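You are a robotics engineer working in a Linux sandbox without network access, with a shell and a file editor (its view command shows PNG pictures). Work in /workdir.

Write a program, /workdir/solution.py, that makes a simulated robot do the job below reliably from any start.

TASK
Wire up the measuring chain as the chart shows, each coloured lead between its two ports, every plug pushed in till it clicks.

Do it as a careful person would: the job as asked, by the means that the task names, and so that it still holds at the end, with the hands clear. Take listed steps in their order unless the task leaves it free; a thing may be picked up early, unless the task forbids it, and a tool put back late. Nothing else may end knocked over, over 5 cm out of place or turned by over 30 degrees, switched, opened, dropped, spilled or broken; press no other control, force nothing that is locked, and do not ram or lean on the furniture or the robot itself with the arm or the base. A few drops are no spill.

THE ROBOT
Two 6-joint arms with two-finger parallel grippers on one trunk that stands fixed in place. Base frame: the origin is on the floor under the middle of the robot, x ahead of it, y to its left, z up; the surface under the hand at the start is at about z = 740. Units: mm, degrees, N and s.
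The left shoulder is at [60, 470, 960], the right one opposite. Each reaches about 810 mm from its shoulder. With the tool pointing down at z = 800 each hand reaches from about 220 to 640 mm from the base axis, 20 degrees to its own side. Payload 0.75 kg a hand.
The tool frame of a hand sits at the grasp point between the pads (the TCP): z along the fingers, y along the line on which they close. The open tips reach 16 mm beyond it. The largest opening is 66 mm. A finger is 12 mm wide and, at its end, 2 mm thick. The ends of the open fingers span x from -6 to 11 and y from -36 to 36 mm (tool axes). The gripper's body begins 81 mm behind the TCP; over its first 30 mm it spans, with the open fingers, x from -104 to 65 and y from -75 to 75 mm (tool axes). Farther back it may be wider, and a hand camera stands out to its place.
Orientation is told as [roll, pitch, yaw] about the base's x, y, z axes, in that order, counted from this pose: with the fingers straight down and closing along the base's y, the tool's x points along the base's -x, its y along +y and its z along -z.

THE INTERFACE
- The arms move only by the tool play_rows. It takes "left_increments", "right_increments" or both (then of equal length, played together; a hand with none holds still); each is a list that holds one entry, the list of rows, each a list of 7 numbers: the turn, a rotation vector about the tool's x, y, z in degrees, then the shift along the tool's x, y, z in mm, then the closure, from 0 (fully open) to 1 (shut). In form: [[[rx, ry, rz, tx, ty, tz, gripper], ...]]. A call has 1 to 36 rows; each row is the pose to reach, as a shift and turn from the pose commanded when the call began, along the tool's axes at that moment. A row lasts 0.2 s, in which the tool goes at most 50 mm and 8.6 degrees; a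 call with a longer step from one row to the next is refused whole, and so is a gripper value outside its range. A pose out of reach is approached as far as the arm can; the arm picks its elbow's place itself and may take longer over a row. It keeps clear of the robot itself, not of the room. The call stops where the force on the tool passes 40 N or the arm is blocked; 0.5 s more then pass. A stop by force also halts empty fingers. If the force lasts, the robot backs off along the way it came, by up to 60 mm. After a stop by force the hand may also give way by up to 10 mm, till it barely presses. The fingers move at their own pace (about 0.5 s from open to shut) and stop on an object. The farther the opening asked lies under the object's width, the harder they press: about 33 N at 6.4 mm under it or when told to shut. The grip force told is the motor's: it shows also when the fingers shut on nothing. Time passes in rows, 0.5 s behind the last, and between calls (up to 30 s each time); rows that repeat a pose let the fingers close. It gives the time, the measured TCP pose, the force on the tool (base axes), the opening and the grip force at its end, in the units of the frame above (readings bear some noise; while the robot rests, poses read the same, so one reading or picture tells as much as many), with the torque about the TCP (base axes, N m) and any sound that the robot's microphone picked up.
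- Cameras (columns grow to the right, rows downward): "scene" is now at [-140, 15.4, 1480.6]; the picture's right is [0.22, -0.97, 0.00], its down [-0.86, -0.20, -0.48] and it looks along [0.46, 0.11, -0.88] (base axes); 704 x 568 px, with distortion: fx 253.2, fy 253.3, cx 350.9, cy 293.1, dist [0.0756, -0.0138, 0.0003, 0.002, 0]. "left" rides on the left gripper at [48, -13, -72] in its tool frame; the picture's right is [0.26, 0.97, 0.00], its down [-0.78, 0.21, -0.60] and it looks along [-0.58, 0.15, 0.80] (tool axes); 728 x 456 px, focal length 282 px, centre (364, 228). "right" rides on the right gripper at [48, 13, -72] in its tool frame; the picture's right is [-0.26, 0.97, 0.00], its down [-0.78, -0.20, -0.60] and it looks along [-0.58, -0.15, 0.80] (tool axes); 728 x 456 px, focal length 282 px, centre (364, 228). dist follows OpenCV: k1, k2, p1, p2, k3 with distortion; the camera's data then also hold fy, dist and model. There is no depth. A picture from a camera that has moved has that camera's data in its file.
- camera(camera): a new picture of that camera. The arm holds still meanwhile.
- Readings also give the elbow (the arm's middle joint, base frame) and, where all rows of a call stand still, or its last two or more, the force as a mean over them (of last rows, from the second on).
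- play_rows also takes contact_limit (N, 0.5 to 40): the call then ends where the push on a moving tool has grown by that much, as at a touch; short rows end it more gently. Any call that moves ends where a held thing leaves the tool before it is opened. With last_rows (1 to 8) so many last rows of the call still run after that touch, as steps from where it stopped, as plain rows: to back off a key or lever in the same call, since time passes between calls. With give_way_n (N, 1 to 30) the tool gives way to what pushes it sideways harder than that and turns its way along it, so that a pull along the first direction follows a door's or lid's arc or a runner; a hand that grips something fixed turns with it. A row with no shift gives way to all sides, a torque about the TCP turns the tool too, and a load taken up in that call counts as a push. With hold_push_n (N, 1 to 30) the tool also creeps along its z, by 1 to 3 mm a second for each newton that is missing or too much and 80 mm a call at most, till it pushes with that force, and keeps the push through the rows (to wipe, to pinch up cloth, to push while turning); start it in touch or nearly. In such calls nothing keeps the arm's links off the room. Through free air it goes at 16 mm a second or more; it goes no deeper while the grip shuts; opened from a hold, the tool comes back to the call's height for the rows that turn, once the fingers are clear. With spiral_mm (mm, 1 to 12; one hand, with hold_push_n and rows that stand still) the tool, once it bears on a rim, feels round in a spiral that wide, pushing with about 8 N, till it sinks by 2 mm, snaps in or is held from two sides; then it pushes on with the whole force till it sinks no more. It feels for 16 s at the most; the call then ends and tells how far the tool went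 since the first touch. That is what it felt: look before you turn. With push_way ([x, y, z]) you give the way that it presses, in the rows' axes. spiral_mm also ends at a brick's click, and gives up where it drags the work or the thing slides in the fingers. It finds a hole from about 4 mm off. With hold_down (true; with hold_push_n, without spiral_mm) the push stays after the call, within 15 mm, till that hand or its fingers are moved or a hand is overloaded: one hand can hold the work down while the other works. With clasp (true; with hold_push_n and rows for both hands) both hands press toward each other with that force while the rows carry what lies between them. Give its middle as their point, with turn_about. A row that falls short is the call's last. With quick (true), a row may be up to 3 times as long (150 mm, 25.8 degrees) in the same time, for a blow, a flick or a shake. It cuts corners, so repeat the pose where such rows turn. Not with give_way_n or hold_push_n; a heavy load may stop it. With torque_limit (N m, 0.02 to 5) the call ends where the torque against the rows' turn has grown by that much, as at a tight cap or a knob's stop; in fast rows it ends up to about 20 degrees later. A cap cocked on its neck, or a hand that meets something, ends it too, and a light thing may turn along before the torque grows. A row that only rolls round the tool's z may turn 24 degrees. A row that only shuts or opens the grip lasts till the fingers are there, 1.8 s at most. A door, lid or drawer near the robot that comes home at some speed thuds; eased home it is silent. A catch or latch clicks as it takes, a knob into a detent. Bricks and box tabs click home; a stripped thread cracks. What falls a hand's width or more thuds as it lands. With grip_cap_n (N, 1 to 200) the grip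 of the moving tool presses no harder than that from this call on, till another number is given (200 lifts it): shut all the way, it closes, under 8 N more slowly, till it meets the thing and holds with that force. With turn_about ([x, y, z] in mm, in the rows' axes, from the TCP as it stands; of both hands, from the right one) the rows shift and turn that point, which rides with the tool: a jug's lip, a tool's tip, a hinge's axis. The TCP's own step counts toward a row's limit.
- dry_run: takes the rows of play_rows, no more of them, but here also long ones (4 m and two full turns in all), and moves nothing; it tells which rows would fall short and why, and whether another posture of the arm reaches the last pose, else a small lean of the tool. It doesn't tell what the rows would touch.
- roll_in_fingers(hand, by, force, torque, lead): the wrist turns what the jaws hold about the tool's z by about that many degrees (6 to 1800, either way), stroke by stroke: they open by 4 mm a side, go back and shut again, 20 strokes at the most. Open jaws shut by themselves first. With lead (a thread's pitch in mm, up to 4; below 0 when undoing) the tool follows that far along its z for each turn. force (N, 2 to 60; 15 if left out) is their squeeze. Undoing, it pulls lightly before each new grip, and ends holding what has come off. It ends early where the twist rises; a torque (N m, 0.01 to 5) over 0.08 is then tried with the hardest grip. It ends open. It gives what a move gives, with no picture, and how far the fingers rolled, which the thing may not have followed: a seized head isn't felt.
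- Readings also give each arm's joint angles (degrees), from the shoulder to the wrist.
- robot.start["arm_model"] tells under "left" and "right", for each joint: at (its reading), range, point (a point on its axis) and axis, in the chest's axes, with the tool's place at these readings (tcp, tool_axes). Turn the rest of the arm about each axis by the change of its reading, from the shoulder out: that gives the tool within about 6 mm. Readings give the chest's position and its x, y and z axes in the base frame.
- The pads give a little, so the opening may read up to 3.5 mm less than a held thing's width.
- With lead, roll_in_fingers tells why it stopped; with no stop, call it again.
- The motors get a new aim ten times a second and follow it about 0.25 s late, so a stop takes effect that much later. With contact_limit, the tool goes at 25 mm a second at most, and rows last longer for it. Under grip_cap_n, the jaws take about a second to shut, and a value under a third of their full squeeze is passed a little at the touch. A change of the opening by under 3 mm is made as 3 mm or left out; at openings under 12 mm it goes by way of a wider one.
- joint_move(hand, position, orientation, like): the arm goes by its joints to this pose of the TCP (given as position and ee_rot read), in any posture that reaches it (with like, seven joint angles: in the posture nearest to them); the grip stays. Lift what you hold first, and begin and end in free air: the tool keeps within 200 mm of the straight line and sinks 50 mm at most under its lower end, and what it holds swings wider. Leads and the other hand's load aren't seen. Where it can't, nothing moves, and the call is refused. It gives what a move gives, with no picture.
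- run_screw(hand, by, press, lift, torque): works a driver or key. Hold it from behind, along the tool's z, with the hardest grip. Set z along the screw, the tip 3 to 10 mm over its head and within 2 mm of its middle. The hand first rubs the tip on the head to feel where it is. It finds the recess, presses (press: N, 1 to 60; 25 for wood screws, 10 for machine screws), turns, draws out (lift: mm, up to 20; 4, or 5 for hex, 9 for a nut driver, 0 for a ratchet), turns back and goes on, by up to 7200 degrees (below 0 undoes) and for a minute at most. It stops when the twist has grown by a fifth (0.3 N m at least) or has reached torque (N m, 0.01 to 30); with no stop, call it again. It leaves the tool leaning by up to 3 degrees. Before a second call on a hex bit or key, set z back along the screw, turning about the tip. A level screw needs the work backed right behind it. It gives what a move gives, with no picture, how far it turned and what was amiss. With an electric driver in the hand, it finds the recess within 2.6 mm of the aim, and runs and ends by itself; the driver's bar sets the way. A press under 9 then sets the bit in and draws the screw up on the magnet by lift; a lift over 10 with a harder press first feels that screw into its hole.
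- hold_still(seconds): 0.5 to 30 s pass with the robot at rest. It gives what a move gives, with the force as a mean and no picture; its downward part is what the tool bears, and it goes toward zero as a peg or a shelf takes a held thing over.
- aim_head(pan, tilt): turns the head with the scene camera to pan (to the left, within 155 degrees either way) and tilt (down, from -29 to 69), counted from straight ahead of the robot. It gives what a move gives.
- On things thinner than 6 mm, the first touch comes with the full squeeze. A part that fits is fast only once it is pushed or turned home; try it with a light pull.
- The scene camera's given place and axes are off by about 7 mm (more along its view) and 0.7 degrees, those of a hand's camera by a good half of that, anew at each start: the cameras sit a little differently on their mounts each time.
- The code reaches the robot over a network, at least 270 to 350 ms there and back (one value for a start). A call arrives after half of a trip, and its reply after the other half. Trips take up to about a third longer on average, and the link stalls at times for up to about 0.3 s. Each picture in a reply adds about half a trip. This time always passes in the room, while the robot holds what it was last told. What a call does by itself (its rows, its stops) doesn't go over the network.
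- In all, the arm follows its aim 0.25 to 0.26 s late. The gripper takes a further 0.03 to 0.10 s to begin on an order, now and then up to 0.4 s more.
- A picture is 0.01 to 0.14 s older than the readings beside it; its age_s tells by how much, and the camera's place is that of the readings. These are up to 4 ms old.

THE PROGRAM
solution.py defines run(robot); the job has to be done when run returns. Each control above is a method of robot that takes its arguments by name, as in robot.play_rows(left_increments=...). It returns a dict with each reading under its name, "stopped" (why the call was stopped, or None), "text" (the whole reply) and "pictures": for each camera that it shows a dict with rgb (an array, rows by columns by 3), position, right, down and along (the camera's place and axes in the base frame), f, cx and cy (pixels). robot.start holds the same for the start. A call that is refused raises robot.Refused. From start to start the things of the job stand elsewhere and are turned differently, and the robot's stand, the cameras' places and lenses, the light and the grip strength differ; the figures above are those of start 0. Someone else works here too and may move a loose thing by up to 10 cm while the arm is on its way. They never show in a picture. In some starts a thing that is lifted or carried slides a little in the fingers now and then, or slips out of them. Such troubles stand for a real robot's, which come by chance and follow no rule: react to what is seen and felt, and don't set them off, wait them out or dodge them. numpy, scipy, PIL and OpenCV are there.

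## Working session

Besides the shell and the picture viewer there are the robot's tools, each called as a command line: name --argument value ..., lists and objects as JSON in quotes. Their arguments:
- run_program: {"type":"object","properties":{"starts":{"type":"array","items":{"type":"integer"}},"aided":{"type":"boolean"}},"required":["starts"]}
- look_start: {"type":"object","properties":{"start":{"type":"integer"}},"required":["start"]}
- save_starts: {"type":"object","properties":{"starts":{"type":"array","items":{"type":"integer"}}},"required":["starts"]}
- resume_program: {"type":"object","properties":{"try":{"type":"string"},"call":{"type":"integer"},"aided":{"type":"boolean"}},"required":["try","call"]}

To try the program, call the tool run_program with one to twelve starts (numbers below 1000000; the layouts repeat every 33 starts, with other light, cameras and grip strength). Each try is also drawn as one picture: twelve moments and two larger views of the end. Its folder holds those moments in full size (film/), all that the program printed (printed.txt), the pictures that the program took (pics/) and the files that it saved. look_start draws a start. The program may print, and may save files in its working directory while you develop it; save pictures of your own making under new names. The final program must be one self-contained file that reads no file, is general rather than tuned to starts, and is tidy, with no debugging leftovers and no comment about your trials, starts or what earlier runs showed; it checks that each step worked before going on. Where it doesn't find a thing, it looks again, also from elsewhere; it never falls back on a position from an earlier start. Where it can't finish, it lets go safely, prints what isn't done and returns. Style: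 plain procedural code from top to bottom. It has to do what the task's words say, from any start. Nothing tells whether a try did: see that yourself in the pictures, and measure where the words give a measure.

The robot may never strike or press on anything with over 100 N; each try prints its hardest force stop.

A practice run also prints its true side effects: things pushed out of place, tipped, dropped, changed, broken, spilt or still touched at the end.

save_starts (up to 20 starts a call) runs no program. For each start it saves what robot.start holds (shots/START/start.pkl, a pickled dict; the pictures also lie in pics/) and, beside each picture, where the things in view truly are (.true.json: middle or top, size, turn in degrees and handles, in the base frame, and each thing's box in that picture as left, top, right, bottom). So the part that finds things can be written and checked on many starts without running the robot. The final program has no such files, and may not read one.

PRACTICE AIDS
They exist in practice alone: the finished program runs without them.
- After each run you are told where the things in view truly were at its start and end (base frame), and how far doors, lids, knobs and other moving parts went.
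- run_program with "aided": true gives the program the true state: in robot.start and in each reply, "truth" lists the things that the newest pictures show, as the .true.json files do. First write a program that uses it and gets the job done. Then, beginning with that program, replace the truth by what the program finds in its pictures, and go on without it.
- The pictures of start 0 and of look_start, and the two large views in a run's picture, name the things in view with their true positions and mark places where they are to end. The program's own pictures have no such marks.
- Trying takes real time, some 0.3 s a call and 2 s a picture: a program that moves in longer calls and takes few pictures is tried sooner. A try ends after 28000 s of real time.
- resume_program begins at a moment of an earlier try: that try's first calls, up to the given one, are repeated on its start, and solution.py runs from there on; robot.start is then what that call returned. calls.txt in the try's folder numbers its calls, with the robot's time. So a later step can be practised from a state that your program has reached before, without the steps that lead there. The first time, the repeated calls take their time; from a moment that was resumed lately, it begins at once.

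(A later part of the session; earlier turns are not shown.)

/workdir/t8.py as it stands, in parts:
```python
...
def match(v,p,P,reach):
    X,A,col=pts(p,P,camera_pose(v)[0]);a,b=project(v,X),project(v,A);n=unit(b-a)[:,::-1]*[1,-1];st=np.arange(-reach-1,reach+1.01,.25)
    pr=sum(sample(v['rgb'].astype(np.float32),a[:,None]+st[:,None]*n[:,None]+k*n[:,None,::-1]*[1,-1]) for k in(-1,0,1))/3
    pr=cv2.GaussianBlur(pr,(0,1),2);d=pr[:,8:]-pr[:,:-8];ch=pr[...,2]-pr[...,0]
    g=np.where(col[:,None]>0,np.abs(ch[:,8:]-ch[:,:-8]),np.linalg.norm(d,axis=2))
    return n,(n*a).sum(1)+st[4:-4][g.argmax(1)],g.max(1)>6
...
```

```bash
cd /workdir; cat > tr.py <<'E'
import sys,re
for f in sys.argv[1:]:
    print('==',f);line='';last=''
    for l in open('runs/%s/trace.txt'%f):
        l=l.rstrip()
        if m:=re.match(r'@(\d+) t=(\d+) map',l): last=m[1]
        elif l.startswith('GRIP'):
            if '(' not in l: print('@'+last,'None');continue
            g=eval(l[l.index('('):]);sq=lambda s:','.join(s.strip('[]').split())
            line='@%s %s%d %s %s(%s)'%(last,g[0][0],g[1],g[2][0].upper(),'P' if g[3]=='r7' else 'C',sq(g[4]))+(' t%d'%g[6] if g[6] else '')+' l%d'%g[8]+(' r%d'%g[10] if g[10] else '')+' $'+g[12].split()[-1]+(' %s>(%s)'%(g[13][0] or '',sq(g[13][1])) if g[13] else '')
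        elif 'again None' in l: line+=' UNSEEN'
        elif m:=re.match(r'  @\d+ take (\S+) \S+ (.*)',l):
            if m[2]=='None' or float(m[1])<12: line+=' w'+m[1]+'!'*(m[2]=='None')
        elif 'refit None' in l: line+=' NOFIT'
        elif m:=re.match(r'  @\d+ push (\w+) (\d+)',l): line+=' p%s%s'%(m[2],'' if m[1]=='True' else 'X')
        elif m:=re.match(r'  @\d+ caught (\w+)',l): line+=' caught'+m[1][0]
        elif l.startswith('   #'):
            line+=' #'+l.split()[1]+('FORCE' if 'limit' in l else 'blk' if 'blocked' in l else 'left' if 'left the' in l else 'reach' if 'reach' in l else l[l.index('['):][:40])
        elif l.startswith('  inport'): line+=l
        elif l.startswith('  ->'): print(line,{'seated':'ok','shifted':'sh','failed':'FAIL'}.get(l.split()[1],l[4:]));line=''
    print(line)
E
python3 tr.py 027_start{1,2,5,6}
```

```text
== 027_start1
@70 y5 R P(-162,-164,81) l26 r7 $1.2 p4 ok
@101 y2 L C(-203,26,184) l20 $5.3 54>(-140,175,-100) w0.0! FAIL
@122 y2 R C(-251,39,174) l20 $5.0 36>(-140,225,60) w0.0! FAIL
@144 w10 R P(-53,-61,91) l20 r-7 $2.3 p3 ok
@174 w7 R P(-112,-100,58) l14 r7 $1.6 p3 ok
@202 b9 R P(-173,111,87) l26 $1.2 p5 ok
@233 b6 R P(-182,-15,86) l14 $0.8 p4 ok
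@264 y2 R C(-195,-23,201) l20 $5.1 36>(-140,225,60) UNSEEN w16.8! FAIL
@282 y2 R C(-166,-9,209) t180 l0 $6.0 72>(-160,50,-120) w0.0! FAIL
@303 y2 R C(-150,0,209) t180 l20 $6.1 90>(-160,75,-100) w0.0! FAIL
@324 g8 L P(-42,325,88) t-25 l30 r-8 $4.7 >(-160,150,80) sh
@346 g8 R P(-163,154,84) l26 $3.7 p4 ok
@377 g3 L P(-153,136,70) l32 $0.3 p4 ok
@409 r4 L P(-162,391,80) l32 $0.3 p3 ok
@439 r1 L P(-204,359,89) l32 r13 $2.2 p3 ok
@469 y2 R C(-237,-15,488) t40 l20 $6.0 36>(-120,225,60) w3.6 sh
@492 y2 L P(-129,229,82) l32 $0.6 p2X caughtF p4 ok

== 027_start2
@70 y5 R P(-158,-165,102) l32 $1.5 p4 ok
@100 y2 L C(-65,36,366) l20 $5.4 54>(-200,150,-100) w0.0! FAIL
@120 b9 R P(-114,12,90) l32 $0.7 p5 ok
@150 b6 R P(-155,-36,94) l32 $0.6 p2X caughtT  doubtful [5, 9]
 p5  pressed 6 [5, 6, 9] set()
@208 y2 L C(-258,6,146) l20 $5.1 54>(-200,175,-120) UNSEEN w17.4! FAIL
@226 y2 R C(-271,17,137) l40 $5.3 36>(-120,150,80) UNSEEN w17.2! FAIL
@243 w10 R P(-52,-93,113) l20 r-13 $2.6 p4 ok
@274 w7 R P(-95,-183,62) l14 $0.9 p5 ok
@305 g8 L P(-46,324,78) t-25 l30 $3.7 >(-180,-50,0) sh
@327 g8 R P(-176,-53,323) l20 $0.6 p4 ok
@356 g3 L P(-145,211,69) l32 $0.6 p5 ok
@388 r4 L P(-74,436,62) l26 $0.5 p4 ok
@419 r1 L P(-140,354,71) l32 $1.1 p5 ok
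@451 y2 L C(-240,-4,170) l20 $5.8 72>(-200,100,-120) w3.5 sh
@473 y2 L P(-145,141,251) l20 $10.0 UNSEEN w20.2! FAIL
@490 y2 L C(-140,112,460) l20 $5.2 54>(-120,225,20) UNSEEN w17.5! FAIL
@507 y2 L C(-135,96,475) l0 $5.7 72>(-160,25,60) UNSEEN w17.6! FAIL
@524 y2 L C(-141,129,451) l0 $6.0 36>(-120,225,20) UNSEEN w13.2! FAIL
@541 y2 L C(-126,78,491) t180 l0 $6.3 90>(-160,25,60) w0.0! FAIL
@561 y2 L C(-139,112,459) l0 $6.3 54>(-120,225,20) UNSEEN w17.2! FAIL
@578 y2 L C(-115,66,502) t180 l20 $7.2 108>(-160,100,60) w0.0! FAIL
@598 y2 L C(-140,129,452) l40 $6.7 36>(-120,225,20) UNSEEN w16.9! FAIL
@615 y2 L C(-136,96,473) t180 l-20 $7.4 72>(-160,50,60) UNSEEN w16.9! FAIL
@632 y2 L C(-95,52,511) t180 l20 $7.6 126>(-140,100,80) w0.0! FAIL
@652 y2 L C(-139,112,458) l-20 $7.7 54>(-160,25,60) UNSEEN w17.6! FAIL
@669 y2 L C(-126,78,486) t-40 l20 $8.2 90>(-160,25,60) w3.6 #677blk FAIL
@691 y2 L P(-117,24,177) l20 $3.6 UNSEEN w20.0! FAIL
@709 y2 L C(-263,74,545) l20 $4.7 36>(-120,225,20) w4.2 sh
@734 y2 L P(-125,233,39) l20 $1.0 p4 ok

== 027_start5
@70 y5 R P(-169,-179,70) l32 $0.4 p3 ok
@101 y2 L P(-259,146,103) l26 r13 $2.0 p4 ok
@131 w10 R P(-38,-102,90) l26 r-7 $2.2 p3 ok
@162 w7 R P(-103,-126,50) l14 $0.8 p5 ok
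@193 b9 R P(-189,52,99) t-25 l15 $3.8 >(-80,-25,0) sh
@214 b9 R P(-71,-25,31) l14 $1.2 p5 ok
@245 b6 R P(-203,-26,92) l32 $0.4 p4 ok
@276 g8 L P(-70,301,63) l15 $2.7 >(-180,0,-20) sh
@298 g8 R P(-182,2,330) l26 $0.9 p3 ok
@327 g3 L P(-141,280,72) l32 $1.1 p3 ok
@357 r4 L P(-62,462,72) l32 r-7 $1.4 p5 ok
@388 r1 L P(-137,358,70) l32 $0.7 p4 ok

== 027_start6
@70 r4 L P(-100,420,110) l20 $1.1 p3 ok
@100 r1 L P(-148,380,97) l32 $0.7 p3 ok
@130 b9 R P(-133,47,88) l32 $1.0 p5 ok
@160 b6 R P(-180,-45,77) l14 $0.8 p5 ok
@190 g8 L P(-49,246,104) t-25 l15 $3.4 >(-160,100,19) sh
@212 g8 R P(-223,118,107) l32 $1.0 p4 ok
@242 g3 L P(-180,227,102) l32 $0.7 p5 ok
@274 y5 R P(-180,-193,88) l26 $0.6 p4 ok
@305 y2 L C(-203,23,181) l0 $5.0 54>(-200,100,-101) w0.0! FAIL
@326 y2 R C(-171,26,190) t180 l20 $5.8 90>(-180,100,-121) w0.0! FAIL
@347 w10 R P(-50,-60,97) l20 r-13 $2.9 p4 ok
@378 w7 R C(-59,-87,382) l0 $4.8 36>(-100,-50,39) w3.4 sh
@399 w7 R P(-91,-48,63) l14 $0.8 p7X caughtF NOFIT FAIL
@437 w7 R P(-51,-92,280) l14 r7 $1.6 p4 ok
@466 y2 R C(-200,16,184) l20 $5.7 36>(-160,100,-1) w3.7 sh
@490 y2 R C(-143,51,530) l0 $4.7 36>(-200,125,-1) w0.0! FAIL
@512 y2 R P(-175,32,163) l0 $3.6 >(-200,125,19) UNSEEN w25.8! FAIL
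@529 y2 L P(-178,61,204) l20 $3.2 UNSEEN w20.1! FAIL
@546 y2 L P(-175,30,162) l0 $4.6 >(-200,125,-1) UNSEEN w25.8! FAIL
@564 y2 L P(-168,72,159) l14 r7 $4.2 UNSEEN w20.1! FAIL
@582 y2 R P(-167,13,168) l0 $3.6 >(-200,125,19) UNSEEN w25.8! FAIL
@600 y2 L C(-266,67,544) l20 $4.7 36>(-180,125,-21) w3.7 sh
@623 y2 R P(-171,86,128) l15 $3.7 >(-200,-50,-61) UNSEEN w25.8! FAIL
@640 y2 L P(-180,33,288) l20 $3.6 p4 ok
```

```bash
cd /workdir && ls && wc -l src/*.py core.py && cat build.sh && cat devrun.py && cat tr.py
```

```text
__pycache__
build.sh
core.py
design.py
dev.py
devrun.py
devsol.py
ed.py
exp1.py
fitarm.py
fitarm2.py
fitarm3.py
geo.py
geo2.py
geo3.py
kin.py
mock.py
mont.py
pics
rec.py
runs
sfm.py
shots
solution.py
src
src_020
start0
t1.py
t10.py
t11.py
t12.py
t2.py
t3.py
t4.py
t5.py
t6.py
t7.py
t8.py
t9.py
t_cal.py
thold.py
thover.py
tplan.py
tport.py
tpush.py
tr.py
tr.sh
v
viz.py
   209 src/10_base.py
    52 src/15_room.py
   153 src/20_motion.py
   124 src/30_row.py
    48 src/35_survey.py
   249 src/40_plugs.py
    93 src/45_table.py
   306 src/50_plan.py
   202 src/60_handle.py
    64 src/70_run.py
  1500 core.py
  3000 total
cat src/[0-9]*.py > core.py
import sys,time; sys.path.insert(0,'/workdir')
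import core,rec,numpy as np
from core import state,to_row
def wrap(name,after):
    f=getattr(core,name)
    def g(*a,**k):
        t=time.process_time();r=f(*a,**k);after(r,time.process_time()-t,*a,**k);return r
    setattr(core,name,g)
def install(robot):
    robot,last=rec.install(vars(core),robot);n=lambda:type(robot).n
    tagged=core.scan
    def scan(*a):
        last['tag']='scan';r=tagged(*a);last['tag']=None;return r
    core.scan=scan
    P=rec.P
    pl=lambda p:np.r_[to_row(p[:3])[:2],p[3]].round().astype(int)
    wrap('survey',lambda r,t,h:P('survey',h,r,state['row'],state['errors'][h][:6],'cpu %.0f'%t))
    wrap('map_table',lambda r,t,v:P('@%d t=%.0f map %.1fs'%(n(),state['reply']['time'],t),' '.join('%s%s%.1f'%(c[0],pl(p),s) for c in r['plugs'] for s,p in r['plugs'][c])))
    wrap('choose_grip',lambda g,t,tb:P('GRIP %.1fs'%t,g and (g['colour'],g['port'],g['hand'],'r%.0f'%g['radius'],str(pl(g['target'])),'turn',g['turned'],'lean',g['lean'],'roll',g['roll'],g.get('plugging roll'),'op %.0f cost %.1f'%(g['opening'],g['cost']),'end' in g and (g.get('trail'),str(pl(g['place']))))))
    wrap('find_again',lambda r,t,v,g:P('  @%d again'%n(),None if r is None else r-g['target']))
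    def ri(lag,t,h,s,e,pt,tol):
        p,a=core.true_pose(h);P('  @%d run_in'%n(),p+a@pt-e[:3]-core.tool_axes(*e[3:])@pt,None if lag is None else lag)
    wrap('run_in',ri)
    wrap('take',lambda r,t,g:P('  @%d take'%n(),core.width(g['hand']),state['reply'][g['hand']+'_gripper_force'],r and r[0]-g['point']))
    ang=lambda w:np.degrees([np.arcsin(w[1]),np.arctan2(w[2],-w[0])])
    wrap('refit_hold',lambda r,t,v,h:P('  @%d refit'%n(),r and (str(r[0]-h[0]),str(ang(r[1])-ang(h[1]))),'rings',[str(x-core.PORTS[k]) for k in [np.argmin(np.abs(core.PORTS[:,1]-to_row(core.true_pose(v['camera'])[0])[1]))] for x in core.find_rings(v,core.PORTS[k],17,17,3.)]))
    pj=core.play_joints;log=[]
    def pj2(h,*a,**k):
        c=state['clicks'];r=pj(h,*a,**k)
        if log:
            p,ax=core.true_pose(h);log.append('%s%s%s'%(to_row(p+ax@log[0][0])-to_row(log[0][1]),'B'*bool(r),'*'*(state['clicks']>c)))
        return r
    core.play_joints=pj2;ph=core.push_home
    def ph2(h,place,held,*a):
        log.append((held[0]+core.PIN_END*held[1],place));r=ph(h,place,held,*a);P('  @%d push'%n(),r,len(log)-2,'depths',' '.join(log[1:]));log.clear();return r
    core.push_home=ph2
    wrap('is_caught',lambda r,t,*a:P('  @%d caught'%n(),r))
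    wrap('press_again',lambda r,t,p:P('  -> pressed',p,sorted(state['seated']),state['doubtful']))
    wrap('seen_in_port',lambda r,t,v,c,p:r<.7 and P('  inport',c,p,'%.2f'%r))
    wrap('opening_costs',lambda r,t,tb:P('@ order',{k:round(float(v),1) for k,v in r.items()}))
    wrap('act',lambda r,t,g:P('  ->',r,sorted(state['seated'])))
    return robot
import sys,re
for f in sys.argv[1:]:
    print('==',f);line='';last=''
    for l in open('runs/%s/trace.txt'%f):
        l=l.rstrip()
        if m:=re.match(r'@(\d+) t=(\d+) map',l): last=m[1]
        elif l.startswith('GRIP'):
            if '(' not in l: print('@'+last,'None');continue
            g=eval(l[l.index('('):]);sq=lambda s:','.join(s.strip('[]').split())
            line='@%s %s%d %s %s(%s)'%(last,g[0][0],g[1],g[2][0].upper(),'P' if g[3]=='r7' else 'C',sq(g[4]))+(' t%d'%g[6] if g[6] else '')+' l%d'%g[8]+(' r%d'%g[10] if g[10] else '')+' $'+g[12].split()[-1]+(' %s>(%s)'%(g[13][0] or '',sq(g[13][1])) if g[13] else '')
        elif 'again None' in l: line+=' UNSEEN'
        elif m:=re.match(r'  @\d+ take (\S+) \S+ (.*)',l):
            if m[2]=='None' or float(m[1])<12: line+=' w'+m[1]+'!'*(m[2]=='None')
        elif 'refit None' in l: line+=' NOFIT'
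        elif m:=re.match(r'  @\d+ push (\w+) (\d+)',l): line+=' p%s%s'%(m[2],'' if m[1]=='True' else 'X')
        elif m:=re.match(r'  @\d+ caught (\w+)',l): line+=' caught'+m[1][0]
        elif l.startswith('   #'):
            line+=' #'+l.split()[1]+('FORCE' if 'limit' in l else 'blk' if 'blocked' in l else 'left' if 'left the' in l else 'reach' if 'reach' in l else l[l.index('['):][:40])
        elif l.startswith('  inport'): line+=l
        elif l.startswith('  ->'): print(line,{'seated':'ok','shifted':'sh','failed':'FAIL'}.get(l.split()[1],l[4:]));line=''
    print(line)
```

```bash
cd /workdir && cat src/10_base.py src/15_room.py src/20_motion.py
```

```text
"""Wire up the measuring chain: five coaxial leads, ten plugs, two arms."""
from itertools import combinations, permutations

import cv2
import numpy as np
from scipy.optimize import least_squares
from scipy.spatial.transform import Rotation

HANDS = ("left", "right")
SIDE = {"left": 1.0, "right": -1.0}
OTHER = {"left": "right", "right": "left"}
UP = np.array([0.0, 0.0, 1.0])

# The arm: link lengths, and how far each joint trails its aim through friction (degrees).
UPPER_ARM, FOREARM, HAND_LENGTH = 305.94, 300.0, 200.0
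FULL_OPENING = 66.0

# Corners of a finger in tool axes, tip first; y counts from the pad's face.
FINGER = np.array([[x, y, z] for z, xs, ys in ((16, (-1.7, 8.5), (0, 2.2)), (-39.5, (-24, 18.5), (2, 18)), (-53.5, (-31, 25), (3, 24)),
                                               (-78, (-31, 21), (4, 24))) for x in xs for y in ys], float)

# The instruments from left to right with their heights. The row's frame has its origin on the
# table in the middle of the front faces: x into the boxes, y to the left, z up.
TABLE_Z = 740.0
BOXES = {"mains network": 122, "high pass filter": 80, "pulse limiter": 80,
         "preamplifier": 85, "step attenuator": 82, "test receiver": 132}
BOX_PITCH, BOX_WIDTH, BOX_DEPTH = 140.0, 120.0, 160.0
BOX_Y = {name: (2.5 - i) * BOX_PITCH for i, name in enumerate(BOXES)}
PORT_OFFSET, PORT_HEIGHT = 31.0, 42.0
PORTS = np.array([[0.0, y + side * PORT_OFFSET, PORT_HEIGHT] for y in BOX_Y.values() for side in (1, -1)])

# The chart: each lead runs from one instrument's OUTPUT (its right port) to another's INPUT (its left port).
CHART = {"red": ("mains network", "pulse limiter"), "yellow": ("pulse limiter", "high pass filter"),
         "green": ("high pass filter", "step attenuator"), "blue": ("step attenuator", "preamplifier"),
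         "white": ("preamplifier", "test receiver")}
LEAD_PORTS = {colour: sorted([2 * list(BOXES).index(source) + 1, 2 * list(BOXES).index(sink)]) for colour, (source, sink) in CHART.items()}

state = {}


# ---------------------------------------------------------------- geometry

def unit(v):
    return v / np.linalg.norm(v, axis=-1, keepdims=True)


def turn(axis, degrees):
    """Rotation about the x (0), y (1) or z (2) axis."""
    c, s = np.cos(np.radians(degrees)), np.sin(np.radians(degrees))
    j, k = (axis + 1) % 3, (axis + 2) % 3
    matrix = np.eye(3)
    matrix[j, j], matrix[k, k], matrix[k, j], matrix[j, k] = c, c, s, -s
    return matrix


def tool_axes(yaw, lean, roll=0.0):
    """Axes of a tool that faces along yaw, its fingers leaning forward, rolled about that heading."""
    return turn(2, yaw) @ turn(0, roll) @ turn(1, -lean) @ np.diag([-1.0, 1.0, -1.0])


def from_rotvec(degrees):
    return cv2.Rodrigues(np.radians(np.asarray(degrees, float)))[0]


def to_rotvec(matrix):
    return Rotation.from_matrix(matrix).as_rotvec(degrees=True)


def shoulder(hand):
    return np.array([60.0, 470.0 * SIDE[hand], 960.0])


def forward(hand, q):
    """Place and axes of the tool at the joint angles q."""
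    upper = turn(2, q[0]) @ turn(1, q[1])
    fore = upper @ turn(1, q[2])
    axes = fore @ turn(2, q[3]) @ turn(1, q[4]) @ turn(2, q[5])
    return shoulder(hand) + UPPER_ARM * upper[:, 2] + FOREARM * fore[:, 2] + HAND_LENGTH * axes[:, 2], axes


def inverse(hand, place, axes):
    """Joint angles, elbow up, that give this place and axes."""
    w = place - HAND_LENGTH * axes[:, 2] - shoulder(hand)
    bend = np.arccos(np.clip((w @ w - UPPER_ARM ** 2 - FOREARM ** 2) / (2 * UPPER_ARM * FOREARM), -1, 1))
    lift = np.arctan2(np.hypot(w[0], w[1]), w[2]) - np.arctan2(FOREARM * np.sin(bend), UPPER_ARM + FOREARM * np.cos(bend))
    arm = np.degrees([np.arctan2(w[1], w[0]), lift, bend])
    m = (turn(2, arm[0]) @ turn(1, arm[1] + arm[2])).T @ axes
    wrist = np.degrees([np.arctan2(m[1, 2], m[0, 2]), np.arccos(np.clip(m[2, 2], -1, 1)), np.arctan2(m[2, 1], -m[2, 0])])
    return np.concatenate([arm, wrist])


def from_row(points, row=None):
    x, y, yaw = state["row"] if row is None else row
    return np.asarray(points, float) @ turn(2, yaw).T + [x, y, TABLE_Z]


def to_row(points):
    x, y, yaw = state["row"]
    return (np.asarray(points, float) - [x, y, TABLE_Z]) @ turn(2, yaw)


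# ---------------------------------------------------------------- readings and pictures

def read_pose(hand):
    """Place and axes of the tool as the motors tell them."""
    roll, pitch, yaw = state["reply"][hand + "_ee_rot"]
    return np.array(state["reply"][hand + "_position"], float), turn(2, yaw) @ turn(1, pitch) @ turn(0, roll) @ tool_axes(0, 0)


def corrected(hand, joints, errors=None):
    """True place and axes of the tool at these motor angles.

    errors: six joint offsets, the camera's shift and turn on its mount, the shoulder's shift."""
    errors = state["errors"][hand] if errors is None else errors
    place, axes = forward(hand, joints + errors[:6])
    return place + errors[12:], axes


def motor_angles(hand, place, axes):
    errors = state["errors"][hand]
    return inverse(hand, place - errors[12:], axes) - errors[:6]


def read_joints(hand):
    return inverse(hand, *read_pose(hand))


def true_pose(hand):
    return corrected(hand, read_joints(hand))


def picture_axes(picture):
    u, _, vt = np.linalg.svd(np.array([picture["right"], picture["down"], picture["along"]], float).T)
    return u @ vt


def camera_on_tool(hand, errors=None):
    errors = state["errors"][hand] if errors is None else errors
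    place, axes = state["mount"][hand]
    return place + errors[6:9], from_rotvec(errors[9:12]) @ axes


def camera_pose(view, errors=None):
    """Place and axes of the camera that took a view."""
    if view["camera"] == "scene":
        return view["place"], view["axes"]
    place, axes = corrected(view["camera"], view["joints"], errors)
    offset, tilt = camera_on_tool(view["camera"], errors)
    return place + axes @ offset, axes @ tilt


def project(view, points, pose=None):
    """Pixels at which points appear; points behind the camera land far outside."""
    place, axes = camera_pose(view) if pose is None else pose
    local = (points - place) @ axes
    flat = local[..., :2] / np.maximum(local[..., 2:], 1e-3)
    if view["dist"] is not None:
        r2 = np.minimum(np.sum(flat ** 2, axis=-1, keepdims=True), 4.0)
        flat = flat * (1 + view["dist"][0] * r2 + view["dist"][1] * r2 ** 2)
    return np.clip(flat * view["f"] + view["centre"], -3e4, 3e4)


def sample(image, pixels):
    """Values of an image at an array of pixel positions, zero outside it."""
    grid = np.asarray(pixels, np.float32)
    shape = grid.shape[:-1]
    grid = grid.reshape(-1, shape[-1], 2)
    parts = [cv2.remap(image, grid[i:i + 30000], None, cv2.INTER_LINEAR) for i in range(0, len(grid), 30000)]
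    return np.concatenate(parts).reshape(shape + image.shape[2:])


def make_view(camera, picture):
    view = {"camera": camera, "rgb": np.asarray(picture["rgb"], np.uint8), "f": picture["f"], "dist": picture.get("dist"),
            "centre": np.array([picture["cx"], picture["cy"]]) - 0.5}
    if camera == "scene":
        view.update(place=np.array(picture["position"], float), axes=picture_axes(picture))
    else:
        view.update(joints=read_joints(camera), opening=state["reply"][camera + "_width"])
    return view


def call(control, **arguments):
    """Use one of the robot's controls, keep its readings and count the clicks that it heard."""
    reply = getattr(state["robot"], control)(**arguments)
    if "left_position" in reply:
        state["reply"] = reply
    state["clicks"] += any(word in str(reply.get("heard")) for word in ("snap", "click"))
    return reply


def look(camera):
    return make_view(camera, call("camera", camera=camera)["pictures"][camera])


def begin(robot):
    state.clear()
    state.update(robot=robot, reply=robot.start, errors={}, mount={}, aim={}, goal={}, closure={}, grey={}, sightings=[],
                 clicks=0, seated=set(), doubtful=set(), clicked=set(), presses=[], failures=[], meant={})
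    for hand in HANDS:
        place, axes = read_pose(hand)
        picture = robot.start["pictures"].get(hand) or call("camera", camera=hand)["pictures"][hand]
        state["mount"][hand] = (axes.T @ (np.array(picture["position"]) - place), axes.T @ picture_axes(picture))
        state["errors"][hand] = np.zeros(15)
        state["aim"][hand] = (place, axes)
        state["goal"][hand] = np.zeros(6)
        state["goal"][hand] = present_pose(hand)
        state["closure"][hand] = 0.0


# ---------------------------------------------------------------- keeping clear

def frame_points(corners, spacing=14.0):
    """Points along the edges of a solid with eight corners, ordered as nested loops over its three axes."""
    edges = [(i, i | bit) for i in range(8) for bit in (1, 2, 4) if not i & bit]
    return np.concatenate([np.linspace(corners[i], corners[j], int(np.linalg.norm(corners[i] - corners[j]) / spacing) + 2) for i, j in edges])


def block_points(xs, ys, zs):
    return frame_points(np.array([[x, y, z] for x in xs for y in ys for z in zs], float))


FINGER_POINTS = np.concatenate([frame_points(FINGER[i:i + 8], 10.0) for i in (0, 4, 8)])
PALM_POINTS = np.concatenate([block_points((-31, 21), (-76, 76), (-110, -78)), block_points((-104, -30), (-22, 22), (-125, -84)),
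                              block_points((-124, -60), (-22, 22), (-142, -100)), block_points((20, 65), (-26, 26), (-104, -76)),
                              block_points((-38, 38), (-42, 42), (-215, -110))])
STAND_EDGE, STAND_TOP = 160.0, 834.0


def finger_points(opening):
    points = FINGER_POINTS + [0, opening / 2, 0]
    return np.concatenate([points, points * [1, -1, 1]])


def room_distance(points):
    """Distance of each point from the instruments, the plugs in them, the chart and the robot's stand."""
    local = to_row(points)
    number = np.clip(np.round(2.5 - local[..., 1] / BOX_PITCH), 0, 5).astype(int)
    distance = np.hypot(np.maximum(points[..., 0] - STAND_EDGE, 0), np.maximum(points[..., 2] - STAND_TOP, 0))
    for index in (number, np.maximum(number - 1, 0), np.minimum(number + 1, 5)):
        gaps = [-local[..., 0], np.abs(local[..., 1] - (2.5 - index) * BOX_PITCH) - BOX_WIDTH / 2, local[..., 2] - np.array(list(BOXES.values()))[index]]
        distance = np.minimum(distance, np.linalg.norm(np.maximum(gaps, 0), axis=0))
    for port in state["seated"]:
        offset = local - PORTS[port]
        offset[..., 0] = np.minimum(offset[..., 0] + 42, 0)
        distance = np.minimum(distance, np.linalg.norm(offset, axis=-1) - 8)
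    return np.minimum(distance, 190 - local[..., 0])


def clearance(hand, joints, opening):
    """Least distance of the hand and the forearm from the fixed things; the fingers may come down to the table."""
    place, axes = corrected(hand, joints)
    palm = PALM_POINTS @ axes.T + place
    fingers = finger_points(opening) @ axes.T + place
    elbow = shoulder(hand) + UPPER_ARM * (turn(2, joints[0]) @ turn(1, joints[1]))[:, 2]
    forearm = np.linspace(place - HAND_LENGTH * axes[:, 2], elbow, 8)
    place, axes = forward(hand, joints)
    believed = np.concatenate([PALM_POINTS, finger_points(FULL_OPENING)]) @ axes.T + place
    guard = np.maximum(believed[:, 0] - STAND_EDGE, believed[:, 2] - STAND_TOP).min() - 10
    return min(room_distance(np.concatenate([palm, fingers])).min(), palm[:, 2].min() - TABLE_Z - 20, room_distance(forearm).min() - 45, guard)


# ---------------------------------------------------------------- moving
# A pose is [x, y, z, yaw, lean, roll] of the true tool.

LAG_RISING = np.array([0.28, 0.36, 0.45, 0.0, 0.0, 0.0])
LAG_FALLING = np.array([-0.24, -0.70, -0.32, 0.0, 0.0, 0.0])
JOINT_LOW = np.array([-150.0, -88.0, 16.0, -160.0, 16.0, -171.0])
JOINT_HIGH = np.array([150.0, 79.0, 163.0, 160.0, 122.0, 171.0])


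def pose_joints(hand, pose):
    return motor_angles(hand, pose[:3], tool_axes(*pose[3:]))


def present_pose(hand):
    place, axes = true_pose(hand)
    yaw, roll, pitch = Rotation.from_matrix(axes @ tool_axes(0, 0)).as_euler("ZXY", degrees=True)
    return np.array([*place, yaw + 360 * np.round((state["goal"][hand][3] - yaw) / 360), -pitch, roll])


def reachable(hand, pose, spare=0.0):
    q = pose_joints(hand, pose)
    return bool(np.all(q > JOINT_LOW + spare) and np.all(q < JOINT_HIGH - spare))


def play(hand, aims, closure=None, **options):
    """Send motor poses as rows; returns why the robot did not play them all, or None."""
    if closure is not None:
        state["closure"][hand] = closure
    for first in range(0, len(aims), 36):
        place, axes = state["aim"][hand]
        part = aims[first:first + 36]
        rows = [[*map(float, to_rotvec(axes.T @ a)), *map(float, axes.T @ (p - place)), float(state["closure"][hand])] for p, a in part]
        reply = call("play_rows", **{hand + "_increments": [rows]}, **options)
        state["aim"][hand] = part[-1]
        short = "out of reach" in reply["text"]
        if short or reply["stopped"]:
            state["aim"][hand] = read_pose(hand)
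            if not reply["stopped"]:
                call("joint_move", hand=hand, position=reply[hand + "_position"], orientation=reply[hand + "_ee_rot"], like=reply[hand + "_joint angles"])
            state["goal"][hand] = present_pose(hand)
            return reply["stopped"] or "out of reach"
    return None


def straight_path(hand, poses, step, swing):
    """Joint angles along straight lines through the poses."""
    path = []
    for a, b in zip(poses, poses[1:]):
        count = int(np.ceil(max(np.linalg.norm(b[:3] - a[:3]) / step, np.sum(np.abs(b[3:] - a[3:])) / swing, 1)))
        path += [pose_joints(hand, a + (b - a) * k / count) for k in range(1, count + 1)]
    return path


def joint_path(hand, poses, step, swing):
    """Joint angles that change evenly from pose to pose."""
    path = []
    for a, b in zip(poses, poses[1:]):
        start, end = pose_joints(hand, a), pose_joints(hand, b)
        count = int(np.ceil(max(np.linalg.norm(b[:3] - a[:3]) / step, np.max(np.abs(end - start)) / swing, 1)))
        path += [start + (end - start) * k / count for k in range(1, count + 1)]
    return path


def play_joints(hand, path, rest=2, closure=None, **options):
    """Send joint angles as aims, with rows in between where a step is too long for one."""
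    aims = [state["aim"][hand]]
    for joints in path:
        (start, start_axes), (place, axes) = aims[-1], forward(hand, joints)
        rotvec = to_rotvec(start_axes.T @ axes)
        count = int(np.ceil(max(np.linalg.norm(place - start) / 48, np.linalg.norm(rotvec) / 8.3, 1)))
        aims += [(start + (place - start) * k / count, start_axes @ from_rotvec(rotvec * k / count)) for k in range(1, count + 1)]
    return play(hand, aims[1:] + aims[-1:] * rest, closure, **options)


def aimed_joints(hand):
    return inverse(hand, *state["aim"][hand])


def follow(hand, path, **options):
    """Go along joint angles, each joint aiming ahead by what friction holds it back."""
    follower = read_joints(hand)
    lag = np.clip(aimed_joints(hand) - follower, 1.6 * LAG_FALLING, 1.6 * LAG_RISING)
    aims = []
    for joints in path:
        lag = np.where(joints - follower > 0.06, np.maximum(lag, LAG_RISING), np.where(joints - follower < -0.06, np.minimum(lag, LAG_FALLING), lag))
        follower = np.where(np.abs(joints - follower) > 0.06, joints, follower)
        aims.append(joints + lag)
    return play_joints(hand, aims, **options)


def move(hand, *poses, step=30.0, swing=7.0, route=straight_path, **options):
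    poses = [state["goal"][hand]] + [np.array(pose, float) for pose in poses]
    state["goal"][hand] = poses[-1]
    return follow(hand, route(hand, poses, step, swing), **options)


def run_in(hand, start, end, point, tolerance):
    """Run from start to end until a point of the tool arrives on that line; returns how far the joints have to aim ahead."""
    first, last = pose_joints(hand, start), pose_joints(hand, end)
    way = unit(end[:3] - start[:3])
    lag = np.where(last > first, LAG_RISING, LAG_FALLING)
    slack = np.where(last > first, LAG_FALLING, LAG_RISING) - lag
    state["goal"][hand] = end
    for _ in range(4):
        back = np.linspace(aimed_joints(hand), first + lag + slack, 5)[1:]
        if play_joints(hand, [*back, back[-1], *(np.linspace(first, last, 7)[1:] + lag)]):
            return None
        place, axes = true_pose(hand)
        miss = place + axes @ point - end[:3] - tool_axes(*end[3:]) @ point
        lag = lag + 0.7 * (last - read_joints(hand))
        if np.linalg.norm(np.cross(miss, way)) < tolerance and abs(miss @ way) < 2:
            break
    return lag


def is_clear(hand, poses, opening, margin, route=straight_path):
    """Whether the arm can go through the poses in one posture, keeping that margin from the fixed things."""
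    if not all(reachable(hand, pose, 2) for pose in poses):
        return False
    path = np.array([pose_joints(hand, poses[0])] + route(hand, poses, 25, 10))
    if np.any(path < JOINT_LOW) or np.any(path > JOINT_HIGH) or np.any(np.abs(np.diff(path, axis=0)) > 30):
        return False
    return all(clearance(hand, joints, opening) > margin for joints in path)


def raised(pose, height):
    return pose + [0, 0, height, 0, 0, 0]


def travel(hand, pose, **options):
    """Take the empty hand to a pose well above the table, if need be by way of a higher one."""
    start = state["goal"][hand]
    ways = [[pose]] + [[row_pose(-170, y * SIDE[hand] - state["row"][1], 230, yaw, 10), pose] for y in (200, 350) for yaw in (0, pose[3])]
    for margin in (25, 10, 0):
        for way in ways:
            low = min(forward(hand, joints)[0][2] for joints in joint_path(hand, [start] + way, 40, 15))
            if low > min(start[2], pose[2]) - 30 and is_clear(hand, [start] + way, FULL_OPENING / 2, margin, joint_path):
                return move(hand, *way, route=joint_path, step=40, **options)
    return move(hand, *ways[1], route=joint_path, **options)


def set_grip(hand, opening):
    return play(hand, [state["aim"][hand]] * 2, 1 - opening / FULL_OPENING)


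def row_pose(x, y, z, yaw, lean, roll=0.0):
    return np.array([*from_row([x, y, z]), yaw + state["row"][2], lean, roll])


def parking_pose(hand):
    return np.array([270.0, 440.0 * SIDE[hand], 1010.0, -20.0 * SIDE[hand], 10.0, 0.0])
```

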